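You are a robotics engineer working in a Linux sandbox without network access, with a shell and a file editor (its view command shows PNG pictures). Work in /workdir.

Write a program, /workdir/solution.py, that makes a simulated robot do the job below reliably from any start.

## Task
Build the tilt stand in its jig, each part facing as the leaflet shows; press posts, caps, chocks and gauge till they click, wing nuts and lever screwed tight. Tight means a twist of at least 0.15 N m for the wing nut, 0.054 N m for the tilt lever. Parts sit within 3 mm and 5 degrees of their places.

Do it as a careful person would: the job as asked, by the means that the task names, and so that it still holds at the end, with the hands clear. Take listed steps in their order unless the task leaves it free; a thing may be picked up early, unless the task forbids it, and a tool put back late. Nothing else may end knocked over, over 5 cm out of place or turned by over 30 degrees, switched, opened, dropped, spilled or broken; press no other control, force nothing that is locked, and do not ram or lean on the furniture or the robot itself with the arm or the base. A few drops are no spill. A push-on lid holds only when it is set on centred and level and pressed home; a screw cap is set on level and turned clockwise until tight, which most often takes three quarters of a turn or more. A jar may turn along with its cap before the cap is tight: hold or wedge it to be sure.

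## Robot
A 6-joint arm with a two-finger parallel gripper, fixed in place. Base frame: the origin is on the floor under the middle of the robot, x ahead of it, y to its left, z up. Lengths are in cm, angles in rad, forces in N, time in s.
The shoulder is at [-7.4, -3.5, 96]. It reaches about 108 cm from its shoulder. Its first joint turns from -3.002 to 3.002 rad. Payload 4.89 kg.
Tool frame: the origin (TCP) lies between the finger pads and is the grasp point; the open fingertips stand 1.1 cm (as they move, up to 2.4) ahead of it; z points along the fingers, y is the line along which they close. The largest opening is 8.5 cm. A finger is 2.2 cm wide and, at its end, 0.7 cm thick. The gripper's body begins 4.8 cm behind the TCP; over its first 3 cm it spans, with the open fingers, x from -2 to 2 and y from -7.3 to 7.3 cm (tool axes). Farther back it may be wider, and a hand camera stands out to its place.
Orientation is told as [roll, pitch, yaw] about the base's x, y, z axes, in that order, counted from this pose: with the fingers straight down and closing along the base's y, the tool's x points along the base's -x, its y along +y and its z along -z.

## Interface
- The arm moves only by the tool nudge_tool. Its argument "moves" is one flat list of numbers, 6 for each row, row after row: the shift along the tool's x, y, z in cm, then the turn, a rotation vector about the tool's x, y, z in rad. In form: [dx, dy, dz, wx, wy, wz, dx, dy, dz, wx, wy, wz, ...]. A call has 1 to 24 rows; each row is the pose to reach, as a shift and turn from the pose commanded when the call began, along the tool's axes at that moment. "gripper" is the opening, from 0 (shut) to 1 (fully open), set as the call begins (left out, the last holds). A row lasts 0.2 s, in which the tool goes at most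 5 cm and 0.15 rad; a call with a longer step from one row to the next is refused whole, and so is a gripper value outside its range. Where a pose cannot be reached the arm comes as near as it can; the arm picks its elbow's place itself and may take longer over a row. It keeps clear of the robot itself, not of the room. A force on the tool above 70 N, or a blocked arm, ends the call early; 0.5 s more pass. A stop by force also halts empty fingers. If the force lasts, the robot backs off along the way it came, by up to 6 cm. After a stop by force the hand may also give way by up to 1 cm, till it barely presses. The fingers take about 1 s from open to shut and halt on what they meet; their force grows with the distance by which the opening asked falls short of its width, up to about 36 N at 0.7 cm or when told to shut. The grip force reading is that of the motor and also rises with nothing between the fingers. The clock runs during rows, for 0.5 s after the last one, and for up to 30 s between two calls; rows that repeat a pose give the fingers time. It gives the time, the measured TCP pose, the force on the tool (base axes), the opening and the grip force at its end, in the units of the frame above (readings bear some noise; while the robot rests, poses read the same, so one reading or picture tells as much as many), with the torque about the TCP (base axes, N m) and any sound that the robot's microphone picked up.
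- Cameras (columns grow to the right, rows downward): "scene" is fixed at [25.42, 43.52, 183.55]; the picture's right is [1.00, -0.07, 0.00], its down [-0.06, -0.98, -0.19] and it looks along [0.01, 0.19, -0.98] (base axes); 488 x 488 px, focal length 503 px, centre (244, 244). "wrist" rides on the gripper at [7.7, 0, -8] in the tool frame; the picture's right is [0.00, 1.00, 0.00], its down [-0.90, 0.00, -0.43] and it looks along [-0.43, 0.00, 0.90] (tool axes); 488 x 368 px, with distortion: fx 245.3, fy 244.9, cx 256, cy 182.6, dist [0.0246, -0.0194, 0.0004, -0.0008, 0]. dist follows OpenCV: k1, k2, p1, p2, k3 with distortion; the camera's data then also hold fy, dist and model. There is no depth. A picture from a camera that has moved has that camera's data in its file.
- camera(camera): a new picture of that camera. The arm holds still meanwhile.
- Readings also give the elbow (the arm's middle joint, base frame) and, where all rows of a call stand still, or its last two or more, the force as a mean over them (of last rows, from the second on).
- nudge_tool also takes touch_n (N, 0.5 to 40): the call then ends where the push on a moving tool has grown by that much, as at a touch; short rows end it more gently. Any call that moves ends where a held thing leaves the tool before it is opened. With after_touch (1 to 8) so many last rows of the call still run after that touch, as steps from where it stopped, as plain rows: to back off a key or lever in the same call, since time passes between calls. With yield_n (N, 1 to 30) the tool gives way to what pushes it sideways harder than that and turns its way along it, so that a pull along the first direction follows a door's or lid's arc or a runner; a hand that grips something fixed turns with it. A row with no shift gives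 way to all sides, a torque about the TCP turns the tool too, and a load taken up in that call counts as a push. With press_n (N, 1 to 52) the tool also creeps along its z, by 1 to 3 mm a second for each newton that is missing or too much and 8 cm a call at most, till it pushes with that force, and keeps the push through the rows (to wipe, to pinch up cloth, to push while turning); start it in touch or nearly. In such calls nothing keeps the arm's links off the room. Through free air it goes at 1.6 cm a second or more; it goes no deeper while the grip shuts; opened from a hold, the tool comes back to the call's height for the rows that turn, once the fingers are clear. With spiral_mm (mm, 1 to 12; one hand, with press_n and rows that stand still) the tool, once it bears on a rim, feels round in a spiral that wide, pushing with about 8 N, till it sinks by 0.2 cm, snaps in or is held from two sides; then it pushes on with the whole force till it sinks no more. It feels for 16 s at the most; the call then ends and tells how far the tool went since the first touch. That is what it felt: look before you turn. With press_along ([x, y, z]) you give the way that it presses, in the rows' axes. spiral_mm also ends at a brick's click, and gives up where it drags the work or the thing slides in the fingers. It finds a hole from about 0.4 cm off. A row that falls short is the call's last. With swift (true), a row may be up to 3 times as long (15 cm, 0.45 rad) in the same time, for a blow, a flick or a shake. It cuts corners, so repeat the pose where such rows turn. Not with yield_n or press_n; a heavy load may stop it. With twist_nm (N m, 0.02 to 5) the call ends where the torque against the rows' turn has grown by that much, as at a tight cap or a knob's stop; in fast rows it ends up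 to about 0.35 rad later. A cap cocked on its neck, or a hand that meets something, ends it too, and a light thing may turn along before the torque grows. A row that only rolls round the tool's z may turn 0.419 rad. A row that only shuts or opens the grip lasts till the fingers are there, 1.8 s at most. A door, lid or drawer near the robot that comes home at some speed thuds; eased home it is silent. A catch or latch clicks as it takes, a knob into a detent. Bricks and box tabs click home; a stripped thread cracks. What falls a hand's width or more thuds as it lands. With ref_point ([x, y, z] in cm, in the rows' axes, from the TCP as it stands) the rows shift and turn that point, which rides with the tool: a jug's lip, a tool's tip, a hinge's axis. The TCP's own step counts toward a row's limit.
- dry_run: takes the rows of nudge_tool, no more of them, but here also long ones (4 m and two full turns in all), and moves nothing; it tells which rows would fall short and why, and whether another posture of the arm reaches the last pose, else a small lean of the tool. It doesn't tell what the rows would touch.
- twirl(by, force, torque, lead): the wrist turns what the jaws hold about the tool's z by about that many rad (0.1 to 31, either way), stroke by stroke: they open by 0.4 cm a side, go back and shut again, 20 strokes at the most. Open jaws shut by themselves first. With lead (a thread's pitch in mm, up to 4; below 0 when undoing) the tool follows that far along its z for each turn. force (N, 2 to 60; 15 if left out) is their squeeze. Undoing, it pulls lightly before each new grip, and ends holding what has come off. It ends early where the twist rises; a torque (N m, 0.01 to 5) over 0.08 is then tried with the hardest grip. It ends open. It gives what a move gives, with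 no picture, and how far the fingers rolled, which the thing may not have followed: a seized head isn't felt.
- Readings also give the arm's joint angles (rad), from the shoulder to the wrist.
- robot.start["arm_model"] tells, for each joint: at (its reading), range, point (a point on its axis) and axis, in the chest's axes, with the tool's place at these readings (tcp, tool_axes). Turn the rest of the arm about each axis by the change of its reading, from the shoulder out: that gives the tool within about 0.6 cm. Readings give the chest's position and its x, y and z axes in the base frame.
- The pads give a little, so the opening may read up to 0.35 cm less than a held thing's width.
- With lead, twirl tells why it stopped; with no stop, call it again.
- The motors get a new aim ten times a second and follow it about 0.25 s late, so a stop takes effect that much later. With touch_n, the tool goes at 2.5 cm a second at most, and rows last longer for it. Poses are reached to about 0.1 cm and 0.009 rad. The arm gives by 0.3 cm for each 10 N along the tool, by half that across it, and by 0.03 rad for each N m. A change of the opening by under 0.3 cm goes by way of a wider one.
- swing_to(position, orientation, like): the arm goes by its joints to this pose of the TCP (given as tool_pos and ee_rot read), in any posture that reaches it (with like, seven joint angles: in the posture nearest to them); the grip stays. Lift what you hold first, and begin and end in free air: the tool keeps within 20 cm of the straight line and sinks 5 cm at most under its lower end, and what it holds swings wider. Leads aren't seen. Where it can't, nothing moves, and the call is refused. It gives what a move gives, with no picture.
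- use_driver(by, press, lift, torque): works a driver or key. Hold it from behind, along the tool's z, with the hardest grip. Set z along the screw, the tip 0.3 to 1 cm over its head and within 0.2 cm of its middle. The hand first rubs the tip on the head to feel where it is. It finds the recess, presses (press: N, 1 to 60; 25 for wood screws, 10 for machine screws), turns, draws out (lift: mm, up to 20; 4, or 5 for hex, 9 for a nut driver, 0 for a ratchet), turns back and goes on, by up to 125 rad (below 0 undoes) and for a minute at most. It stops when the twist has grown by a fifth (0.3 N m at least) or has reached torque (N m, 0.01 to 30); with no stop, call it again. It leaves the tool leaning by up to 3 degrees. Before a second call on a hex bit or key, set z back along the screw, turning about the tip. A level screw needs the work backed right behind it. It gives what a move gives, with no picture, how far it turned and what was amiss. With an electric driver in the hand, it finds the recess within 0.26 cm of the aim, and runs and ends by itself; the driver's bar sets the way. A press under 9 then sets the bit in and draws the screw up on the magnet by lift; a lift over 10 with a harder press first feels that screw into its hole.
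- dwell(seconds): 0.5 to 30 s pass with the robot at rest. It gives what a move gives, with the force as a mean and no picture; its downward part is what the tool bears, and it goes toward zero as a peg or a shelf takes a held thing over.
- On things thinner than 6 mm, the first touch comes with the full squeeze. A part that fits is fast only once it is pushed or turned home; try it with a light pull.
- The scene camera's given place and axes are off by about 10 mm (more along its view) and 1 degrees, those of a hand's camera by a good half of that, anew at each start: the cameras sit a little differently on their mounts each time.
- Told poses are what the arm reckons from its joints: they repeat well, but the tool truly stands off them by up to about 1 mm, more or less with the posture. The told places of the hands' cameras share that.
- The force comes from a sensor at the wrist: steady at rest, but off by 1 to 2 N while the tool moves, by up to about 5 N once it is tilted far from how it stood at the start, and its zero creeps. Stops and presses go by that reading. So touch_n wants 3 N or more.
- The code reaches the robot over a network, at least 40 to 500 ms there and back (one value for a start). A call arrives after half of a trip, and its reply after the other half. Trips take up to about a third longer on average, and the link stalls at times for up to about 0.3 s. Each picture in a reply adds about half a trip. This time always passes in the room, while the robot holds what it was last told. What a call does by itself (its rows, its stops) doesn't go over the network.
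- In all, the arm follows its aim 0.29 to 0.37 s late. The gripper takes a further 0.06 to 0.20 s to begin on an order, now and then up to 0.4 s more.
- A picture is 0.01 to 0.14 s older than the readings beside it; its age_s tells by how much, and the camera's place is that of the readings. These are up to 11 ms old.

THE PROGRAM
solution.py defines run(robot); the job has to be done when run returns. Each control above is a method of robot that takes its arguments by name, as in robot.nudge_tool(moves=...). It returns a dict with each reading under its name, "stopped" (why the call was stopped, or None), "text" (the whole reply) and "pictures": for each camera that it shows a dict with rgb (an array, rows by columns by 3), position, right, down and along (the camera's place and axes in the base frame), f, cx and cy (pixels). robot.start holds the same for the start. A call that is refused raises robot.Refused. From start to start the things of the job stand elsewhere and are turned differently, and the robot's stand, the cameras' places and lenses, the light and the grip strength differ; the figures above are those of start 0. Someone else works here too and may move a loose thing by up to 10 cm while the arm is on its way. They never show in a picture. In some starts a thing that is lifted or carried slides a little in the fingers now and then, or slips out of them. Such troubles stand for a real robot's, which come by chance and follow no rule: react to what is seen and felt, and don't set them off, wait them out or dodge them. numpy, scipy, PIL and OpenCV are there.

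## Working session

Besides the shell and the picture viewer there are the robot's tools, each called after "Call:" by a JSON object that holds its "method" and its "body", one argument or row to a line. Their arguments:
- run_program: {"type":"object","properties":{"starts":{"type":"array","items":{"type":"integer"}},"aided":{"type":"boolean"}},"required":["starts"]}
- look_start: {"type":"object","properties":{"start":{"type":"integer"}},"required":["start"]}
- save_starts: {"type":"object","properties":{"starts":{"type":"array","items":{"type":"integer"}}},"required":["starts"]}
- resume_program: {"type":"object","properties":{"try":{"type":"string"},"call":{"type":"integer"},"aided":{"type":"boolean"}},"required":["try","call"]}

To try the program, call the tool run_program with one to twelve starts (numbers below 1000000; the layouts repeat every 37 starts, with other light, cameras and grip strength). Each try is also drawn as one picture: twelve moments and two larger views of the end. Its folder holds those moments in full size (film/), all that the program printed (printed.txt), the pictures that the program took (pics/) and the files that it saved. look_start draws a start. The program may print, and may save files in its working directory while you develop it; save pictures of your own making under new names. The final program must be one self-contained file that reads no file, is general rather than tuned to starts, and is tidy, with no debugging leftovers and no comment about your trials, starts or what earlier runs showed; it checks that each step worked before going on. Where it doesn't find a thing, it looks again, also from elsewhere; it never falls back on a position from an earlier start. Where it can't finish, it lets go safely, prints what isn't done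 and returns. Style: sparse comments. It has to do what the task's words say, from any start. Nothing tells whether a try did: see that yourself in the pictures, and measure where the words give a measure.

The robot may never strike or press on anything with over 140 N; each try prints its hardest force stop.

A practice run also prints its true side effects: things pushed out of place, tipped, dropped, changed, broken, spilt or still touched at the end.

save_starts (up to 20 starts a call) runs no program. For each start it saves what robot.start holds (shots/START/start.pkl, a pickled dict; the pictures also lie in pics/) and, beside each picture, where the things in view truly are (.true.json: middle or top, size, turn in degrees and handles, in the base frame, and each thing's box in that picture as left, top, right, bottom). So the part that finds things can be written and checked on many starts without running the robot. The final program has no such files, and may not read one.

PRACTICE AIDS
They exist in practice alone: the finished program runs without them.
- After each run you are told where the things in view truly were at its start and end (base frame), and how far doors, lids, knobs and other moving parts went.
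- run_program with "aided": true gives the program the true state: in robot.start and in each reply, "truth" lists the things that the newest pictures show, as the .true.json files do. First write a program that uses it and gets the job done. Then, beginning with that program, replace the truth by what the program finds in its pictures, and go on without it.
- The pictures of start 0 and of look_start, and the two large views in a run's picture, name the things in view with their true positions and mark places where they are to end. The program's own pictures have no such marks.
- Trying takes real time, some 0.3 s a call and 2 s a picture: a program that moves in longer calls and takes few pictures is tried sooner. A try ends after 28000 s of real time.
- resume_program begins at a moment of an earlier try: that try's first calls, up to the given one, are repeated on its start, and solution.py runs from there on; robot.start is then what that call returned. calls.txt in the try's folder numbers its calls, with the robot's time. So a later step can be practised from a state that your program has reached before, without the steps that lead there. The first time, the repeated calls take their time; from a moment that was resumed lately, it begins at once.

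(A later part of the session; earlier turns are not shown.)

```bash
cd /workdir && cat src/j_hands.py src/k_job.py
```

```text
# ---------------------------------------------------------------- handling

ABOVE = 3.5


class Hands(Eyes):
    """Picks parts up and sets them down."""

    def pick(self, hold):
        """Takes hold of a part, after a last look at it from above; tells whether it is in the hand."""
        arm, part = self.arm, hold.part
        away = way_out(part.T @ hold.G)
        if not self.go(shifted(part.T @ hold.G, away * ABOVE), hold.opening):
            return False
        view, others = self.snap(), self.bench.things(part)
        T = refine(part.shape, part.T, [view], others, [0.08, 0.08, 0.025, 0.004, 0.004, 0.02], (3, 2, 1.5))
        found, due = evidence(part.shape, T, [view], others)
        say('last look', untwist(inv(part.T) @ T), round(found), round(due)) #dbg
        if due > 12 and found < 0.4 * due:
            return False
        part.T = T
        tool = T @ hold.G
        arm.settle(shifted(tool, away * (ABOVE - 0.5)), 0.08)
        if arm.move(tool, step=0.5, hold=1, touch_n=5):
            arm.settle(tool, 0.05)
        if np.hypot(*untwist(inv(tool) @ arm.T)[[0, 2]]) < 0.2:
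            if hold.shallow and gap(fingers(hold.width), shifted(tool, -EZ * 0.35), self.bench.things()) < 0:
                arm.grip(hold.width + 0.6)
                arm.move(shifted(tool, -EZ * 0.5), step=0.08, touch_n=3)
                arm.press(3, 2)
            x, _, z, _, pitch, _ = untwist(inv(tool) @ arm.T)
            self.close_on(hold)
            say('grip', part.kind, hold.width, arm.opening, x, z, arm.force) #dbg
            if max(0.2, hold.width - 0.4) < arm.opening < hold.width + 0.2:
                hold.G = hold.G @ twist([x, 0, z, 0, pitch, 0])
                self.hold, part.held = hold, True
                if self.lift(2.5) or not self.holding():
                    return self.still_held()
                self.hold, part.held = None, False
            arm.grip(hold.opening)
        say('pick failed', untwist(inv(tool) @ arm.T), arm.force, level=0) #dbg
        part.failed_grips.append(tool)
        self.withdraw(part)
        return False

    def close_on(self, hold):
        if hold.width > 0.8:
            self.arm.grip(hold.width - 0.2)
        self.arm.grip(0)

    def lift(self, height):
        """Lifts the held part; stops if it is caught on something."""
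        return self.arm.move(shifted(self.arm.T, EZ * height), step=0.5, touch_n=15)

    def withdraw(self, part):
        """Draws the open fingers off a part until they are above it."""
        arm = self.arm
        away = way_out(arm.T)
        overlap = apply(part.T, part.shape.corners)[:, 2].max() - apply(arm.T, hand(arm.opening).corners)[:, 2].min()
        goal = shifted(arm.T, away * max(2.0, (overlap + 2) / away[2]))
        arm.aim = arm.T
        arm.move(goal, step=1.2, hold=1)
        arm.settle(goal, 0.4)

    def let_go(self):
        arm, hold = self.arm, self.hold
        hold.part.T = arm.T @ inv(hold.G)
        self.hold, hold.part.held = None, False
        arm.grip(hold.release)
        self.withdraw(hold.part)

    def still_held(self):
        """Whether the part is in the fingers; if it has slipped out, it is looked for below."""
        if self.holding():
            return True
        arm, hold = self.arm, self.hold
        arm.wait(1.0)
        say('LOST', hold.part.kind, arm.opening, arm.T[:3, 3], level=0) #dbg
        if arm.opening > 0.2:
            hold.width = arm.opening
            self.put_back()
            return False
        below = apply(arm.T @ inv(hold.G), hold.part.shape.centre)
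        self.hold, hold.part.held, hold.part.T = None, False, None
        arm.move(self.plan.raised(arm.T, max(14, arm.T[2, 3] + 5)))
        self.bench.review(self.circle(self.bench.surface(below) + EZ, 7))
        return False

    def carry(self, tool):
        there = self.go(tool)
        if not self.still_held():
            return False
        if not there:
            raise Stuck('the way is blocked')
        return True

    def feel(self, view):
        """Measures in a picture how the part sits in the fingers."""
        hold = self.hold
        shape, tool = hold.part.shape, view.tool
        T = tool @ inv(hold.G)
        view.free[:] = True
        others = in_reach(shape, T, self.bench.things()) + [(fingers(view.opening), tool)]
        axes = np.c_[cross(tool[:3, 1], way_out(tool)), tool[:3, 1], way_out(tool)]
        pads = apply(hold.G, EZ * (reach_of_tips(hold.width) - 0.5))

        def fit(start, sigma):
            U = refine(shape, start, [view], others, sigma, (4, 3, 2, 1.5), axes, pivot=pads)
            found, due = evidence(shape, U, [view], others)
            return found - 0.3 * due, found / due, U

        sag = 0.03 if hold.part.kind == 'platform' else 0.006
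        best = fit(T, [0.1, 0.05, 0.04, sag, 0.03, 0.006])
        moved = norm(apply(best[2], shape.centre) - apply(T, shape.centre))
        if best[1] < 0.6 or moved > 0.15:
            for drop, swing in itertools.product((0, 0.2, 0.45, 0.7, 1.0), (0, -0.15, 0.15, -0.35, 0.35)):
                other = fit(about(T, pads, np.r_[-drop * axes[:, 2], swing * axes[:, 1]]), [0.06, 0.05, 0.1, sag, 0.1, 0.006])
                if other[0] > best[0] + 0.03 * abs(best[0]):
                    best = other
        say('feel', round(best[0]), round(best[1], 2), untwist(inv(T) @ best[2])) #dbg
        if best[1] > 0.4:
            hold.G = inv(best[2]) @ tool
        view.load = [(shape.solids, tool @ inv(hold.G))]
        view.hide_hand()
        return best[1] > 0.4

    def set_down(self):
        """Sets the held part down at its goal, by touch."""
        arm, hold = self.arm, self.hold
        if not self.carry(shifted(hold.goal @ hold.G, EZ * 1.8)):
            return
        self.feel(self.snap())
        tool = hold.goal @ hold.G
        if not arm.kin.reaches(tool, 0.3):
            tool = shifted(arm.T, -EZ * 1.8)
        arm.settle(shifted(tool, EZ * 1.0), 0.1)
        arm.move(shifted(arm.aim, -EZ * 2.0), step=0.15, touch_n=3)
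        say('set down', (arm.T - tool)[2, 3], arm.force) #dbg
        if self.still_held():
            self.let_go()

    def put_back(self):
        """Sets the held part down where it came from, or on a free spot if that was a peg."""
        hold, part = self.hold, self.hold.part
        hold.goal, hold.release = part.T, max(hold.opening, hold.width + 0.7)
        if part.kind in HOMES:
            low = min(0, apply(hold.G, hand(hold.width).corners)[:, 2].min() - 0.1)
            self.plan.spot_cost(hold, pose(-EZ * low), self.plan.free_spots(part, part.centre))
        self.set_down()


# ---------------------------------------------------------------- the job

class Slot:
    """Where a part belongs on its host. Coming down, it first meets the host entry above that place."""

    def __init__(self, name, kind, at, entry, joint, host=None):
        self.name, self.kind, self.at, self.entry, self.joint, self.host = name, kind, pose(at), entry, joint, host
        self.part = None

    @property
    def turns(self):
        count = 12 if self.kind in ROUND + ('nut',) else 2 if self.kind in ('cap', 'chock') else 1
        return [pose(R=rz(2 * PI * k / count)) for k in range(count)]


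def leaflet():
    """The slots in the order of the leaflet's steps."""
    sides = (('left', -1), ('right', 1))
    uprights = [Slot(f'{side} upright', 'upright', (s * BEARING_X, 0, SOLE), 2.04, 'set') for side, s in sides]
    platform = Slot('platform', 'platform', (0, 0, AXLE), 1.1, 'set')
    return [*uprights,
            *(Slot(f'{side} washer', 'washer', (s * BEARING_X, STUD_Y, SOLE + FOOT), 1.28, 'drop') for side, s in sides),
            *(Slot(f'{side} wing nut', 'nut', (s * BEARING_X, STUD_Y, SOLE + FOOT + 0.3), 0.98, 'screw') for side, s in sides),
            *(Slot(f'{side} post', 'post', (s * POST_AT[0], POST_AT[1], BASE_TOP), 0.97, 'snap') for side, s in sides),
            platform,
            *(Slot(f'{side} cap', 'cap', (0, 0, FORK), 0.6, 'snap', host) for (side, _), host in zip(sides, uprights)),
            *(Slot(f'{side} chock', 'chock', (s * 5.29, -2, DECK), 0.65, 'snap', platform) for side, s in sides),
            Slot('gauge', 'gauge', (0, -7.2, DECK), 0.68, 'snap', platform),
            Slot('lever', 'lever', (10.7, 0, 0.62), 1.1, 'screw', platform)]


# how far the hand may lean from the vertical as it fits a part
MOST_LEAN = dict(upright=0.3, washer=0.14, nut=0, post=0.3, platform=0.8, cap=0.4, chock=0.4, gauge=0.4, lever=0)
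# the twist that the task asks for, and the one aimed at, in N m
TIGHT = {'nut': (0.15, 0.4), 'lever': (0.054, 0.15)}
PITCH, ROLL = 0.1, 2.95
# a washer is let go this far above its seat, where the fingertips still clear the foot
DROP = 0.55


class Shifted(Exception):
    """The stand is not where it was."""


class Job(Hands):
    def __init__(self, robot):
        super().__init__(robot)
        self.slots = leaflet()

    def host(self, slot):
        return (slot.host.part.shape, slot.host.part.T) if slot.host else (BASE, self.bench.base)

    def seat(self, slot):
        return self.host(slot)[1] @ slot.at

    def make_room(self, slot):
        """Clears parts of other kinds off the base and the platform."""
        for part in self.bench.loose():
            while part.kind != slot.kind and part.setbacks < 3 and self.bench.in_the_way(part) and self.inspect(part):
                part.setbacks += 1
                hold = self.plan.for_righting(part)
                if hold and self.pick(hold):
                    self.set_down()

    def choose_hold(self, part, slot):
        """The best hold on the part, and whether it goes straight to the slot or to a free spot first."""
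        goals = [shifted(self.seat(slot), EZ * DROP * (slot.joint == 'drop')) @ turn for turn in slot.turns]
        direct = self.plan.for_fitting(part, goals, MOST_LEAN[slot.kind])
        if direct and (direct.value > -1.2 - part.moves or part.kind in ('washer', 'platform')):
            return direct, True
        detour = self.plan.for_righting(part)
        if direct and (detour is None or direct.value > detour.value - 0.8):
            return direct, True
        return detour, False

    def fetch(self, slot):
        """Gets a part for the slot into the hand, setting it upright first if need be."""
        bench, seat = self.bench, self.seat(slot)[:3, 3]
        for attempt in range(12):
            if attempt == 0 or not bench.loose(slot.kind):
                self.hunt(slot.kind)
            part = min(bench.loose(slot.kind), key=lambda p: tilt_of(p.T) + p.setbacks + 0.01 * norm(p.centre - seat) - 10 * bench.in_the_way(p))
            if not self.inspect(part):
                continue
            hold, direct = self.choose_hold(part, slot)
            if hold: say('plan', direct, hold.width, hold.opening, hold.release, 'value', hold.value, 'slant', slant(part.T @ hold.G), slant(hold.goal @ hold.G), 'G', hold.G[:3, 3], 'to', hold.goal[:3, 3], tilt_of(hold.goal)) #dbg
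            if hold is None:
                say('NO PLAN', part.kind, part.centre, level=0) #dbg
                part.setbacks += 1
            elif not self.pick(hold):
                part.setbacks += 1
            elif direct:
                return part
            else:
                part.moves += 1
                self.set_down()
        raise Stuck(f'no hold on a {slot.kind}')

    def line_up(self, slot):
        """The pose at which the held part is home, from one picture of it and its host."""
        view, (shape, T) = self.snap(), self.host(slot)
        self.feel(view)
        others = [thing for thing in self.bench.things() if thing[0] is not shape or thing[1] is not T]
        seen = refine(shape, T, [view], others, [0.1, 0.1, 0.03, 0.001, 0.001, 0.005], (4, 3, 2, 1.5))
        found, due = evidence(shape, seen, [view], others)
        say('host', untwist(inv(T) @ seen), round(found), round(due)) #dbg
        if due > 60 and found < 0.35 * due:
            raise Shifted
        return seen @ inv(T) @ self.hold.goal

    def height(self, goal):
        return (self.arm.T @ inv(self.hold.G) - goal)[2, 3]

    def insert(self, slot):
        """Brings the held part onto its pins; tells whether it went on."""
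        arm, hold = self.arm, self.hold
        entry = slot.entry - DROP * (slot.joint == 'drop')
        if slot.joint == 'screw':
            hold.goal = hold.goal @ pose(R=rz(arm.kin.roll(hold.goal @ hold.G) + ROLL))
        if not self.carry(shifted(hold.goal @ hold.G, EZ * (entry + 1.0))):
            return False
        for attempt in range(4):
            goal, clicks = self.line_up(slot), arm.clicks
            tool = goal @ hold.G
            if self.plan.room(shifted(tool, EZ * 0.2), hold.width, self.bench.things(), 0.1) < 0 or slot.joint == 'screw' and slant(tool) > 0.07:
                say('no room', slant(tool), level=0) #dbg
                return False
            arm.settle(shifted(tool, EZ * (entry + 0.3)))
            arm.move(shifted(arm.aim, -EZ * (entry + 0.3 + 0.4 * (slot.joint != 'drop'))), step=0.12, touch_n=4)
            say('down', attempt, self.height(goal), entry, arm.force, (arm.T - tool)[:2, 3]) #dbg
            if not self.still_held():
                return False
            if attempt > 1 and self.height(goal) > entry - 0.25:
                arm.press(10, spiral_mm=2)
                say('spiral', self.height(goal), arm.force, (arm.T - tool)[:2, 3]) #dbg
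            if slot.joint == 'snap':
                home = self.snap_in(slot, goal, clicks)
            elif slot.joint == 'screw':
                home = self.height(goal) < entry - 0.2 and self.screw_on(slot, goal)
            else:
                home = self.height(goal) < 0.25
            if home:
                return True
            # if it stands on the pins higher than it should, it hangs that much lower in the fingers
            hold.G = shifted(hold.G, EZ * max(0, self.height(goal) - entry))
            self.lift(entry + 0.6 - self.height(goal))
            if not self.still_held():
                return False
        return False

    def snap_in(self, slot, goal, clicks):
        arm = self.arm
        for force in (12, 20, 28):
            if arm.clicks > clicks or force > 20 and self.height(goal) > slot.entry - 0.15:
                break
            arm.press(force)
            say('press', force, self.height(goal), arm.force, arm.clicks - clicks) #dbg
        return arm.clicks > clicks or self.holding() and self.height(goal) < 0.15 and self.feel(self.snap()) and self.height(goal) < 0.15

    def turned(self, start, angle, step=0.3, feed=0.0):
        return [start @ pose(EZ * feed * a / (2 * PI), rz(a)) for a in np.linspace(0, angle, int(np.ceil(abs(angle) / step)) + 1)[1:]]

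    def regrip(self, back):
        """Opens, turns the hand back and shuts it again; gives the torque that is read with nothing held."""
        arm = self.arm
        lift, opening = (1.2, 2.4) if self.hold.part.kind == 'nut' else (0, self.hold.width + 0.8)
        up = arm.aim @ pose(-EZ * lift)
        rolls = self.turned(up, -back, 0.41)
        arm.rows([arm.aim, up] + rolls + [rolls[-1] @ pose(EZ * lift)] * 2, jaw=opening)
        idle = arm.torque[2]
        arm.grip(0)
        return idle

    def screw_on(self, slot, goal):
        """Starts the thread under a light push, runs the part down stroke by stroke and tightens it in small steps."""
        arm, kin = self.arm, self.arm.kin
        least, aim = TIGHT[slot.kind]
        if not arm.rows(self.turned(arm.aim, ROLL - kin.roll(arm.aim)), press_n=4, twist_nm=0.2):
            say('cocked', arm.torque, level=0) #dbg
            arm.rows(self.turned(arm.aim, -ROLL - kin.roll(arm.aim)))
            return False
        say('started', self.height(goal), arm.force, arm.torque) #dbg
        idle = []
        for stroke in range(14):
            if kin.roll(arm.aim) > ROLL - 0.3:
                idle.append(self.regrip(2 * ROLL))
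            if not self.still_held():
                return False
            free = arm.rows(self.turned(arm.aim, ROLL - kin.roll(arm.aim), feed=PITCH * (self.height(goal) > -0.25)), twist_nm=0.75 * least + 0.005)
            say('stroke', stroke, arm.stopped, kin.roll(arm.T), self.height(goal), arm.opening, arm.force, arm.torque) #dbg
            twists = []
            while not free:
                if kin.roll(arm.aim) > ROLL - 0.1:
                    idle.append(self.regrip(PI))
                rolls = self.turned(arm.aim, 0.08, 0.03)
                arm.rows(rolls + rolls[-1:])
                twists.append(arm.torque[2] - np.mean(idle))
                if twists[-1] > aim or len(twists) > 15 and sorted(twists)[-3] > 1.4 * least:
                    say('tight', np.array(twists), np.array(idle)) #dbg
                    return True
                free = len(twists) > 6 and max(twists[-6:]) < 0.7 * least or len(twists) > 24
            if twists: say('not tight', np.array(twists), np.array(idle), level=0) #dbg
            if stroke == 8 and self.feel(self.snap()) and self.height(goal) > slot.entry - 0.5:
                return False
        self.let_go()
        raise Stuck(f'the {slot.name} does not come tight')

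    def sits(self, slot, part):
        """Looks whether the part sits in its place, if need be from several sides."""
        part.T = T = pose(self.seat(slot)[:3, 3], rz(yaw_of(part.T)))
        others, views = self.bench.things(part), [self.snap()]
        for least in (0.55, 0.47):
            views += self.circle(part.centre, part.shape.radius) if least < 0.5 else []
            seen = refine(part.shape, T, views, others, [0.08, 0.08, 0.1, 0.005, 0.005, 0.02])
            found, due = evidence(part.shape, seen, views, others)
            say('SITS', slot.name, untwist(inv(T) @ seen), round(found), round(due)) #dbg
            if found > least * due and due > 20 and norm((seen - T)[:3, 3]) < 0.28:
                part.T = seen
                return True
        say('DOES NOT SIT', slot.name, level=0) #dbg
        return False

    def fit(self, slot):
        for _ in range(6):
            self.make_room(slot)
            part = self.fetch(slot)
            try:
                home = self.insert(slot)
            except Shifted:
                say('SHIFTED', level=0) #dbg
                self.put_back()
                self.find_jig()
                continue
            if home:
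                self.let_go()
                # what has clicked or come tight is fast, and pulling at it would lift the stand
                if self.sits(slot, part) or slot.joint in ('snap', 'screw'):
                    slot.part, part.fitted = part, True
                    return
            elif self.hold:
                say('PUT BACK', slot.name, level=0) #dbg
                self.put_back()
            part.setbacks += 1
        raise Stuck(f'the {slot.name} does not go on')

    def audit(self):
        """The names of the parts that pictures from all round do not show in their places."""
        views, amiss = self.circle(EZ * 5, 10), []
        for slot in self.slots:
            part, others = slot.part, self.bench.things(slot.part)
            found, due = evidence(part.shape, refine(part.shape, part.T, views, others, FREE / 12, (3, 2, 1.5)), views, others)
            say('audit', slot.name, round(found), round(due)) #dbg
            amiss += [slot.name] * bool(due > 30 and found < 0.3 * due)
        return amiss

    def clear_off(self):
        try:
            if self.hold:
                self.put_back()
        except Stuck:
            self.arm.move(shifted(self.arm.T, -EZ * self.arm.T[2, 3]), step=0.3, touch_n=3)
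            self.let_go()
        self.arm.move(self.plan.raised(self.arm.T, 28))

    def run(self):
        try:
            self.find_jig()
            for slot in self.slots:
                self.fit(slot)
            amiss = self.audit()
            print('Not seen in place at the end: ' + ', '.join(amiss) if amiss else 'The tilt stand is built.')
        except (Stuck, self.arm.robot.Refused) as reason:
            print(f'Stopped: {reason}. Not done:', ', '.join(slot.name for slot in self.slots if slot.part is None))
        self.clear_off()


def run(robot):
    Job(robot).run()
```

```bash
cd /workdir && cat src/c_view.py src/d_arm.py src/e_jig.py src/i_eyes.py
```

```text
# ---------------------------------------------------------------- pictures

# half-planes in log(red / green), log(green / blue), counted from the board's colour
HUES = {'platform': [(-1, 0, -0.45)], 'chock': [(-0.6, 0.5, -0.275), (-1, 0, 0.7), (1, 0, 0.1)],
        'upright': [(1, -0.08, -0.58), (-0.62, 1, 0)], 'gauge': [(1, 0, -0.8), (0.62, -1, 0)]}


class View:
    """One picture and the pose of its camera."""

    def __init__(self, pic, frame=HERE):
        self.img = np.ascontiguousarray(pic['rgb']).astype(np.float32)
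        self.h, self.w = self.img.shape[:2]
        u, _, vt = np.linalg.svd(np.c_[pic['right'], pic['down'], pic['along']])
        self.T = self.told = inv(frame) @ pose(pic['position'], u @ vt)
        self.f = self.told_f = np.array([pic['f'], pic.get('fy', pic['f'])])
        self.c = np.array([pic['cx'], pic['cy']]) - 0.5
        self.dist = np.array(pic.get('dist', np.zeros(5)), float)
        self.free = np.ones((self.h, self.w), bool)
        self.tool, self.opening, self.load = None, None, []
        self.colours = {}
        r, g, b = cv2.split(np.log(cv2.GaussianBlur(self.img, (0, 0), 0.5) + 3))
        self.tone, self.tint = cv2.merge([r - g, g - b, (r + g + b) / 3]), np.zeros(3, np.float32)

    @property
    def eye(self):
        return self.T[:3, 3]

    def project(self, points):
        """Pixels of points given in the camera's frame."""
        z = np.maximum(points[..., 2], 0.3)
        x, y = points[..., 0] / z, points[..., 1] / z
        k1, k2, p1, p2, k3 = self.dist
        r = np.minimum(x * x + y * y, 2.0)
        return np.stack([x * k + 2 * p1 * x * y + p2 * (r + 2 * x * x),
                         y * k + 2 * p2 * x * y + p1 * (r + 2 * y * y)], -1) * self.f + self.c

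    def pixel(self, points):
        return self.project(apply(inv(self.T), points))

    def rays(self, uv):
        K = np.array([[self.f[0], 0, self.c[0]], [0, self.f[1], self.c[1]], [0, 0, 1]])
        xy = cv2.undistortPoints(np.asarray(uv, float).reshape(-1, 1, 2), K, self.dist).reshape(-1, 2)
        return unit(np.c_[xy, np.ones(len(xy))]) @ self.T[:3, :3].T

    def sees(self, uv, margin=3):
        u, v = np.round(uv[..., 0]).astype(int), np.round(uv[..., 1]).astype(int)
        inside = (u >= margin) & (u < self.w - margin) & (v >= margin) & (v < self.h - margin)
        return inside & self.free[v.clip(0, self.h - 1), u.clip(0, self.w - 1)]

    def colour(self, kind):
        """Where the picture has the colour of that kind of part, between 0 and 1."""
        if kind not in self.colours:
            red, yellow, _ = cv2.split(self.tone - self.tint)
            margin = np.min([a * red + b * yellow + c for a, b, c in HUES[kind]], 0)
            self.colours[kind] = np.clip(0.5 + 4 * margin, 0, 1)
        return self.colours[kind]

    def stencil(self, kind):
        return cv2.merge([60 * self.colour(kind)] * 2)

    def cover(self, things, grow=0):
        """The pixels covered by (solids, pose) pairs."""
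        mask = np.zeros((self.h, self.w), np.uint8)
        for solids, T in things:
            for solid in solids:
                p = apply(inv(self.T) @ T, solid.corners)
                ahead, behind = p[p[:, 2] > 1], p[p[:, 2] <= 1][:, None]
                if len(ahead):
                    p = np.vstack([ahead, *(ahead + (behind - ahead) * (1 - ahead[:, 2:]) / (behind - ahead)[..., 2:])])
                    uv = np.round(self.project(p) * 8).astype(np.int32)
                    cv2.fillConvexPoly(mask, cv2.convexHull(uv), 1, shift=3)
        return cv2.dilate(mask, np.ones((2 * grow + 1,) * 2, np.uint8)) > 0

    def hide_hand(self, grow=3):
        self.free = ~self.cover([(fingers(self.opening).solids, self.tool)] + self.load, grow)


def sample(img, uv, border=cv2.BORDER_REPLICATE):
    uv = np.asarray(uv, np.float32)
    flat = uv.reshape(-1, 2)
    padded = np.resize(flat, (-(-len(flat) // 1024), 1024, 2)) if len(flat) > 1024 else flat[None]
    out = cv2.remap(img, padded, None, cv2.INTER_LINEAR, borderMode=border)
    return out.reshape((-1,) + img.shape[2:])[:len(flat)].reshape(uv.shape[:-1] + img.shape[2:])


class Edges:
    """The edges of a shape at pose T as one view should show them, and the picture's edges near them."""

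    def __init__(self, view, shape, T, reach, others=(), img=None):
        C = inv(view.T) @ T
        idx, outline = shape.visible(inv(C)[:3, 3])
        p = apply(C, shape.point[idx])
        uv = view.project(p)
        along = view.project(p + 0.01 * shape.tangent[idx] @ C[:3, :3].T) - uv
        stretch = np.linalg.norm(along, axis=1) * p[:, 2] / (0.01 * view.f[0])
        ok = view.sees(uv) & (p[:, 2] > 2) & (stretch > 0.25)
        for other, To in others:
            if ok.any():
                O = inv(To) @ view.T
                ok[ok] = other.entry(O[:3, 3], apply(O, p[ok]), 0.1) > 1
        self.idx, self.p, self.uv, self.outline, self.C = idx[ok], p[ok], uv[ok], outline[ok], C
        spacing = shape.length[self.idx] * stretch[ok] * view.f[0] / self.p[:, 2]
        self.weight = np.minimum(spacing / 3, 1)
        along = unit(along[ok])
        self.normal = np.c_[along[:, 1], -along[:, 0]]
        x, y, z = self.p.T
        a, b = (self.normal * view.f).T
        self.grad = np.c_[a / z, b / z, -(a * x + b * y) / z ** 2]
        self.offset = self.strength = np.zeros(0)
        if reach and len(self.idx):
            self.search(view.img if img is None else img, along, reach)

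    def search(self, img, along, reach):
        s = np.arange(-reach - 1.5, reach + 1.6, 0.5)
        line = self.uv[:, None] + self.normal[:, None] * s[:, None]
        colour = sample(img, [line - along[:, None], line, line + along[:, None]]).mean(0)
        mean, change = colour.mean(1), colour[:, 3:] - colour[:, :-3]
        # a change of hue counts for more than one of brightness, which may be a shadow
        shade = np.einsum('nsc,nc->ns', change, unit(mean))
        step = np.sqrt(np.maximum(4 * (change ** 2).sum(2) - 3 * shade ** 2, 0))
        mid = (s[3:] + s[:-3])[1:-1] / 2
        before, here, after = step[:, :-2], step[:, 1:-1], step[:, 2:]
        peak = (here >= before) & (here > after)
        best = np.argmax(peak * np.sqrt(here) * np.exp(-0.5 * (mid / (0.6 * reach)) ** 2), axis=1)
        row = np.arange(len(best))
        a, b, c = before[row, best], here[row, best], after[row, best]
        self.offset = mid[best] + np.clip(0.25 * (c - a) / np.maximum(2 * b - a - c, 1e-3), -0.25, 0.25)
        self.strength = peak[row, best] * b ** 3 / (b ** 3 + (5 + 0.04 * mean.mean(1)) ** 3)

    def pull(self, scale):
        return self.weight * self.strength / (1 + (self.offset / scale) ** 2) ** 2

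    def by_object(self, centre):
        """How the edges move with a twist of the object about a point of its own frame."""
        g = self.grad @ self.C[:3, :3]
        return np.c_[g, np.cross(apply(inv(self.C), self.p) - centre, g)]

    def by_camera(self):
        return -np.c_[self.grad, np.cross(self.p, self.grad)]


# ---------------------------------------------------------------- arm

class Kinematics:
    """Closed-form inverse kinematics for the elbow-up posture, sized from the robot's own arm model."""

    def __init__(self, start):
        model = start['arm_model']
        point = np.array(model['point']) + start['chest position']
        axis = np.array(model['axis'])
        tcp = np.array(model['tcp']) + start['chest position']
        side = axis[1]
        flat = point - np.outer(point @ side, side)
        wrist = point[5] + axis[5] * ((point[6] - point[5]) @ axis[5])
        self.origin = np.r_[point[0, :2], point[1, 2]]
        self.upper, self.fore = norm(flat[3] - flat[1]), norm(flat[4] - flat[3])
        self.link = abs((wrist - point[4]) @ axis[5])
        self.offset = (wrist - self.origin) @ side
        self.hand = norm(tcp - wrist)
        self.limits = np.array(model['range'])[[0, 1, 3, 4, 5, 6]]
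        self.heading = 0.0

    def reframe(self, D):
        self.origin, self.heading = apply(inv(D), self.origin), self.heading + yaw_of(D)

    def frame(self, p, z):
        """Joints 1 to 5 for a tool at p pointing along z, the tool's axes at zero roll, and the reach to spare."""
        w = p - self.hand * z - self.origin
        q1 = np.arctan2(w[1], w[0]) - np.arcsin(min(1.0, self.offset / max(norm(w[:2]), 1e-6)))
        out, side, _ = rz(q1).T
        link = unit(cross(z, side))
        r, h = (w - self.link * link) @ out, (w - self.link * link)[2]
        a, b = self.upper, self.fore
        q3 = np.arccos(np.clip((r * r + h * h - a * a - b * b) / (2 * a * b), -1, 1))
        q2 = np.arctan2(r, h) - np.arctan2(b * np.sin(q3), a + b * np.cos(q3))
        q4 = q2 + q3 + np.arctan2(link[2], link @ out)
        q5 = np.arccos(np.clip(z @ side, -1, 1))
        return np.array([wrap(q1 + self.heading), q2, q3, q4, q5]), np.array([-link, cross(link, z), z]).T, a + b - np.hypot(r, h)

    def links(self, T):
        """Points along the wrist and the forearm."""
        q, R, _ = self.frame(T[:3, 3], T[:3, 2])
        out, side, _ = rz(q[0] - self.heading).T
        wrist = T[:3, 3] - self.hand * T[:3, 2]
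        knuckle = wrist + self.link * R[:, 0]
        end = knuckle - self.offset * side
        elbow = self.origin + self.upper * (np.sin(q[1]) * out + np.cos(q[1]) * EZ)
        return np.array([wrist + 5 * T[:3, 2], wrist - 2 * T[:3, 2], knuckle, knuckle + 2 * R[:, 0], (knuckle + end) / 2, end,
                         (3 * end + elbow) / 4, (end + elbow) / 2])

    def solve(self, T):
        q, R, spare = self.frame(T[:3, 3], T[:3, 2])
        return np.r_[q, np.arctan2(T[:3, 0] @ R[:, 1], T[:3, 0] @ R[:, 0])], spare

    def roll(self, T):
        return self.solve(T)[0][5]

    def with_roll(self, p, z, roll):
        return pose(p, self.frame(p, z)[1] @ rz(roll))

    def reaches(self, T, spare=1.0, margin=0.06):
        q, left = self.solve(T)
        others = [0, 1, 3, 4, 5]
        within = (q > self.limits[:, 0] + margin) & (q < self.limits[:, 1] - margin)
        return left > spare and within[others].all() and q[2] < 2.6 and 0.45 < q[4] < PI - 0.45

    def path(self, start, goal, step=4.0, turn=0.13):
        """A straight line on which the last joint turns evenly, so that it never runs into its stop."""
        r0, r1 = self.roll(start), self.roll(goal)
        lean = rotvec(turn_to(start[:3, 2], goal[:3, 2]))
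        count = max(1, int(np.ceil(norm(goal[:3, 3] - start[:3, 3]) / step)))
        while True:
            poses = [self.with_roll(start[:3, 3] * (1 - t) + goal[:3, 3] * t, rot(lean * t) @ start[:3, 2], r0 + (r1 - r0) * t)
                     for t in np.arange(1, count + 1) / count]
            widest = max(norm(rotvec(inv(a) @ b)) for a, b in zip([start] + poses, poses))
            if widest <= turn:
                return poses
            count = max(count + 1, int(count * widest / turn))


class Arm:
    """The robot's controls in terms of poses. aim is the pose last commanded, T the one measured."""

    def __init__(self, robot):
        self.robot = robot
        self.kin = Kinematics(robot.start)
        self.frame = HERE
        self.clicks = 0
        self.note(robot.start)
        self.aim = self.T

    def reframe(self, D):
        self.frame = self.frame @ D
        self.T, self.aim = inv(D) @ self.T, inv(D) @ self.aim
        self.kin.reframe(D)

    def note(self, reply):
        self.T = inv(self.frame) @ pose(reply['tool_pos'], Rotation.from_euler('xyz', reply['ee_rot']).as_matrix() @ DOWN)
        self.force = np.array(reply.get('mean force', reply['force']), float) @ self.frame[:3, :3]
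        self.torque = np.array(reply['torque'], float) @ self.frame[:3, :3]
        self.opening = reply['opening']
        self.stopped = bool(reply['stopped']) or 'out of reach' in reply['text']
        heard = ' '.join(line for line in reply['text'].splitlines() if line.startswith('heard'))
        self.clicks += 'snap' in heard or 'click' in heard

    def rows(self, poses, jaw=None, **options):
        """Runs through the poses; tells whether it got to the last."""
        if jaw is not None:
            options['gripper'] = float(np.clip(jaw / 8.5, 0, 1))
        for i in range(0, len(poses), 24):
            back = inv(self.aim)
            self.note(self.robot.nudge_tool(moves=[float(x) for T in poses[i:i + 24] for x in untwist(back @ T)], **options))
            self.aim = self.T if self.stopped or 'press_n' in options else poses[i:i + 24][-1]
            if self.stopped:
                return False
        return True

    def move(self, *goals, step=4.0, hold=0, fast=False, **options):
        poses, start = [], self.aim
        for goal in goals:
            poses += self.kin.path(start, goal, 8.0, 0.3) if fast else self.kin.path(start, goal, step)
            start = goal
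            poses += [goal] * fast
        return self.rows(poses + [start] * hold, **options, **({'swift': True} if fast else {}))

    def settle(self, goal, within=0.025):
        """In free air, brings the measured pose onto the goal."""
        for _ in range(4):
            error = untwist(inv(self.T) @ goal)
            if norm(error[:3]) + 3 * norm(error[3:]) < within:
                break
            self.aim = self.T
            self.move(goal, step=1.5, hold=1)
        self.aim = self.T

    def press(self, force, rows=5, **options):
        self.rows([self.aim] * rows, press_n=force, press_along=[float(v) for v in -self.aim[2, :3]], **options)

    def grip(self, opening):
        self.rows([self.aim], jaw=opening)

    def wait(self, seconds=0.5):
        self.note(self.robot.dwell(seconds=seconds))

    def view(self, camera='wrist'):
        view = View(self.robot.camera(camera=camera)['pictures'][camera], self.frame)
        view.tool, view.opening = self.T, self.opening
        return view


# ---------------------------------------------------------------- finding the jig

BLUE_AREA = Shape([box(BOARD_X, BOARD_Y, (-0.1, 0)), box(11.6, 8.4, (0.2, 0.3))], step=0.6)


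def blue_of(view):
    red, yellow, _ = cv2.split(cv2.GaussianBlur(view.tone, (0, 0), 1.0))
    plain = (red > -0.55) & (view.img.max(2) > 40)
    return (plain & (red + yellow < np.percentile((red + yellow)[plain], 5) + 0.27)).astype(np.float32)


def spot_board(views, middles, yaws, span):
    """The jig's rough pose from the board's colour, tried around each of the middles, and how well it matches."""
    blues = [(2 * blue_of(v) - 1) * v.free for v in views]
    cells = np.stack(np.meshgrid(*[np.arange(-44, 45.0)] * 2), -1)
    templates = []
    for yaw in yaws:
        x, y = np.moveaxis(cells @ rz(yaw)[:2, :2], -1, 0)
        outside = np.maximum(abs(x) - BOARD_X[1], np.maximum(BOARD_Y[0] - y, y - BOARD_Y[1]))
        inside = np.maximum(11.6 - abs(x), 0) * np.maximum(8.4 - abs(y), 0) > 0
        templates.append(np.where(inside, -1, np.where(outside < 0, 1, -1.0 * (outside < 4))).astype(np.float32))
    best = (-1, HERE)
    for middle in middles:
        grid = middle + np.stack(np.meshgrid(*[np.arange(-44.0 - span, 45 + span)] * 2, [0]), -1)[:, :, 0]
        plans = [sample(blue, v.pixel(grid), cv2.BORDER_CONSTANT) for v, blue in zip(views, blues)]
        plan = sum(plans) / np.maximum(1, sum(abs(p) for p in plans))
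        for yaw, template in zip(yaws, templates):
            _, score, _, (i, j) = cv2.minMaxLoc(cv2.matchTemplate(plan, template, cv2.TM_CCORR))
            if score / abs(template).sum() > best[0]:
                best = (score / abs(template).sum(), pose(grid[j + 44, i + 44], rz(yaw)))
    return best


class Lens:
    """What the wrist camera's true place and focal length differ by from the told ones."""

    def __init__(self):
        self.shift, self.zoom, self.offset = np.zeros(6), 0.0, np.zeros(3)
        self.tint = np.zeros(3, np.float32)

    def place(self, view, slack=np.zeros(6)):
        view.T = shifted(view.told, -self.offset) @ twist(self.shift) @ twist(slack)
        view.f = view.told_f * (1 + self.zoom)
        view.tint = self.tint

    def calibrate(self, views, jig, height_known=False):
        """Fits lens and jig to the board's edges; gives the jig's pose in the views' frame and the share of edges found."""
        if len(views) > 3:
            A = np.vstack([np.c_[v.tool[:3, :3], np.eye(3)] for v in views])
            self.offset = np.linalg.lstsq(A, np.concatenate([(v.told - v.tool)[:3, 3] for v in views]), rcond=None)[0][3:]
        sigma = np.r_[3, 3, 0.01 if height_known else 3, 0.001, 0.001, 0.05, 1, 1, 1.5, 0.02, 0.02, 0.02, 0.005, ([0.03] * 3 + [0.0012] * 3) * len(views)]
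        x = np.r_[untwist(jig), self.shift, self.zoom, np.zeros(6 * len(views))]
        masks = [cv2.GaussianBlur(blue_of(v), (0, 0), 1)[..., None].repeat(3, 2) * 100 for v in views]
        for reach in (20, 20, 16, 12, 10, 8, 6, 5, 4, 4, 3, 3, 2, 2, 1.5, 1.5)[9 * height_known:]:
            H, g, found = np.diag(sigma ** -2), -x / sigma ** 2, []
            for i, view in enumerate(views):
                own = np.arange(13 + 6 * i, 19 + 6 * i)
                self.place(view, x[own])
                view.hide_hand(int(reach) + 2)
                T = twist(x)
                for e in ([Edges(view, BLUE_AREA, T, reach, img=masks[i])] if reach > 5 else
                          [Edges(view, BOARD, T, reach, [(BASE, T)]), Edges(view, BASE, T, reach, [(BOARD, T)])]):
                    A = np.c_[e.by_object(0), e.by_camera(), ((e.uv - view.c) * e.normal).sum(1), e.by_camera()]
                    w = e.pull(reach / 2.5) * min(1, 4 / reach) ** 2
                    cols = np.r_[:13, own]
                    H[np.ix_(cols, cols)] += A.T @ (A * w[:, None])
                    g[cols] += A.T @ (w * e.offset)
                    found.append((w.sum(), e.weight.sum()))
            x += np.linalg.solve(H, g)
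            self.shift, self.zoom = x[6:12].copy(), x[12]
        self.tint = np.median(np.vstack([v.tone[m[..., 0] > 99] for v, m in zip(views, masks)]), 0)
        self.slacks = x[13:].reshape(-1, 6)
        return twist(x), np.divide(*np.sum(found, 0))


# ---------------------------------------------------------------- looking

class Stuck(Exception):
    """A step that cannot be done."""


# where the camera looks on the bench: x, y, distance, the way it faces and its tilt
STATIONS = ([(x, 3, 28, 1.4, -0.15) for x in (32, 10, -12, -36)] + [(x, y, 28, 0, 0) for x, y in ((-34, 4), (-14, -4), (10, 8), (34, 0))]
            + [(x, 3, 28, -1.7, -0.15) for x in (36, 14, -8, -30)])


class Eyes:
    """Moves the hand about and keeps the bench up to date from its camera."""

    def __init__(self, robot):
        self.arm = Arm(robot)
        self.lens, self.bench = Lens(), Bench()
        self.plan = Planner(self.arm.kin, self.bench)
        self.hold = self.board_height = None

    def go(self, goal, opening=None):
        """Travels through free air; tells whether it got there."""
        arm, plan = self.arm, self.plan
        step = 1.5 if self.hold and self.hold.part.kind == 'platform' else 4.0
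        for _ in range(3):
            arm.aim = start = arm.T
            end = arm.opening if opening is None else opening
            openings = np.linspace(arm.opening, end, int(abs(end - arm.opening) / 2 + 1.9))
            while len(openings) > 1 and start[2, 3] < 25 and plan.clearance(start, openings) < 0.6:
                start = plan.raised(start, start[2, 3] + 1.5)
            if start is not arm.aim:
                arm.move(start, hold=1)
            if arm.move(*plan.route(start, goal, openings, self.hold), step=step, fast=not self.hold, hold=1, jaw=opening):
                return True
            if self.hold and not self.holding():
                return False
            arm.move(plan.raised(arm.T, arm.T[2, 3] + 3))
        return False

    def holding(self):
        return self.arm.opening > max(self.hold.width - 0.45, 0.2)

    def snap(self):
        view = self.arm.view()
        if self.hold:
            view.load = [(self.hold.part.shape.solids, view.tool @ inv(self.hold.G))]
        self.lens.place(view)
        view.hide_hand()
        return view

    def look(self, target, aims):
        """Pictures of the target from those of the (distance, yaw, tilt) that the arm can get to."""
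        tools = [self.plan.viewpoint(np.asarray(target, float), *aim) for aim in aims]
        tools = sorted((T for T in tools if T is not None), key=self.arm.kin.roll, reverse=bool(self.arm.kin.roll(self.arm.T) > 0))
        return [self.snap() for tool in tools if self.go(tool, 8.5)]

    def tour(self, stations):
        return [view for x, y, *aim in stations for view in self.look((x, y, 0), [aim])]

    def find_jig(self):
        """Finds the board in the scene, then measures it and the wrist camera against each other."""
        for part in self.bench.loose():
            part.T = None
        for _ in range(3):
            scene = self.arm.view('scene')
            _, rough = spot_board([scene], [scene.eye + scene.T[:3, 2] * d for d in range(80, 141, 4)], np.arange(90) * PI / 45, 36)
            self.arm.reframe(rough)
            self.lens = Lens()
            views = self.tour([(0, 1, 42, 0, -0.25)] + STATIONS)
            for view in views:
                view.hide_hand(20)
            _, rough = spot_board(views, [EZ * z for z in np.arange(-8, 8.1, 0.7)], np.arange(-0.1, 0.11, 0.02), 7)
            jig, share = self.lens.calibrate(views, rough)
            if share > 0.35:
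                self.adopt(jig, views)
                self.bench.find_leaflet(views)
                self.bench.search(views)
                self.board_height = self.board_height or self.arm.frame[2, 3] + self.sound_base()
                self.adopt(pose(EZ * (self.board_height - self.arm.frame[2, 3])), views)
                self.adopt(self.lens.calibrate(views, HERE, height_known=True)[0], views)
                return
        raise Stuck('the jig is not found')

    def adopt(self, jig, views):
        jig = level(jig)
        self.arm.reframe(jig)
        self.lens.offset = self.lens.offset @ jig[:3, :3]
        for view, slack in zip(views, self.lens.slacks):
            view.told, view.tool = inv(jig) @ view.told, inv(jig) @ view.tool
            self.lens.place(view, slack)
            view.hide_hand()

    def sound_base(self):
        """By how much the base stands higher than the pictures make out, felt with the fingertips."""
        arm = self.arm
        for x, y in ((0, 0), (-3, 2), (3, 2)):
            tool = arm.kin.with_roll(np.array([x, y, BASE_TOP + reach_of_tips(0)]), -EZ, 0)
            if self.plan.room(shifted(tool, EZ), 0, self.bench.things()) > 0.9 and self.go(shifted(tool, EZ * 0.8), 0):
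                arm.move(shifted(tool, -EZ * 0.5), step=0.1, touch_n=3)
                say('sound', arm.T[2, 3] - tool[2, 3], arm.force) #dbg
                arm.press(5, 4)
                rise = arm.T[2, 3] - tool[2, 3]
                say('sound', rise, arm.force) #dbg
                arm.move(shifted(tool, EZ * 2))
                if abs(rise) < 0.4:
                    return rise
        return 0.0

    def circle(self, centre, radius=2.0, along=None, phase=0.0):
        """Close pictures of a place from three sides: evenly spread, or along a direction and square to it."""
        outward = centre - self.arm.kin.origin
        x, y, _ = outward if along is None else along * np.sign(along @ outward)
        spread, tilt = (2.1, 0.05) if along is None else (PI / 2, 0.22)
        return self.look(centre, [(16.5 + radius, np.arctan2(y, x) - PI / 2 + phase + turn, tilt) for turn in (-spread, 0, spread)])

    def inspect(self, part):
        """Measures a loose part from close by, from more sides if in doubt; tells whether it is there."""
        kind, shape, others = part.kind, part.shape, self.bench.things(part)
        longest = [axis for axis in part.T[:3, np.argsort(shape.lo - shape.hi)].T if abs(axis[2]) < 0.8][0]
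        along = longest if kind in ('cap', 'gauge') or kind == 'post' and abs(part.T[2, 2]) < 0.8 else None
        views = self.circle(part.centre, shape.radius, along, 0.3 * np.sin(2.0 * part.setbacks))
        for again in (False, True):
            views += self.circle(part.centre, shape.radius, phase=0.8) if again else []
            best = polish(kind, refine(shape, part.T, views, others, reaches=(5, 3)), views, others)
            if best[1] < 0.72 and len(views) > 1:
                best = max(best, locate(kind, part.centre, views, others), key=lambda r: r[0])
            there = best[1] > 0.52 and best[0] > 15
            part.T, lead = facing(kind, best[2], views, others) if there else (None, 0)
            say('inspect', kind, round(best[0]), round(best[1], 2), lead, *((part.centre, tilt_of(part.T)) if there else ())) #dbg
            if not there or lead > 2.5 and best[1] > 0.6:
                break
        if there and kind in ROUND:
            part.T = laid_true(kind, part.T)
        self.bench.review(views, part)
        return there

    def hunt(self, kind):
        """Looks for the missing parts of a kind: at doubtful spots, all over the bench, and again from other places."""
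        bench = self.bench

        def lacking():
            return any(p.kind == kind for p in bench.missing())

        for stations in ([], STATIONS, [(x + 8 * np.sign(x), y + 5 * side, 24, yaw, tilt) for side in SIDES for x, y, _, yaw, tilt in STATIONS]):
            if lacking(): say('HUNT', kind, len(stations), len(bench.suspects), level=0) #dbg
            if stations and lacking():
                bench.review(self.tour(stations))
            for _ in range(4):
                if lacking() and bench.suspects:
                    bench.suspects.sort(key=lambda s: s[0])
                    bench.review(self.circle(bench.suspects.pop()[1] + EZ))
        if not bench.loose(kind):
            raise Stuck(f'no {kind} is found')
```

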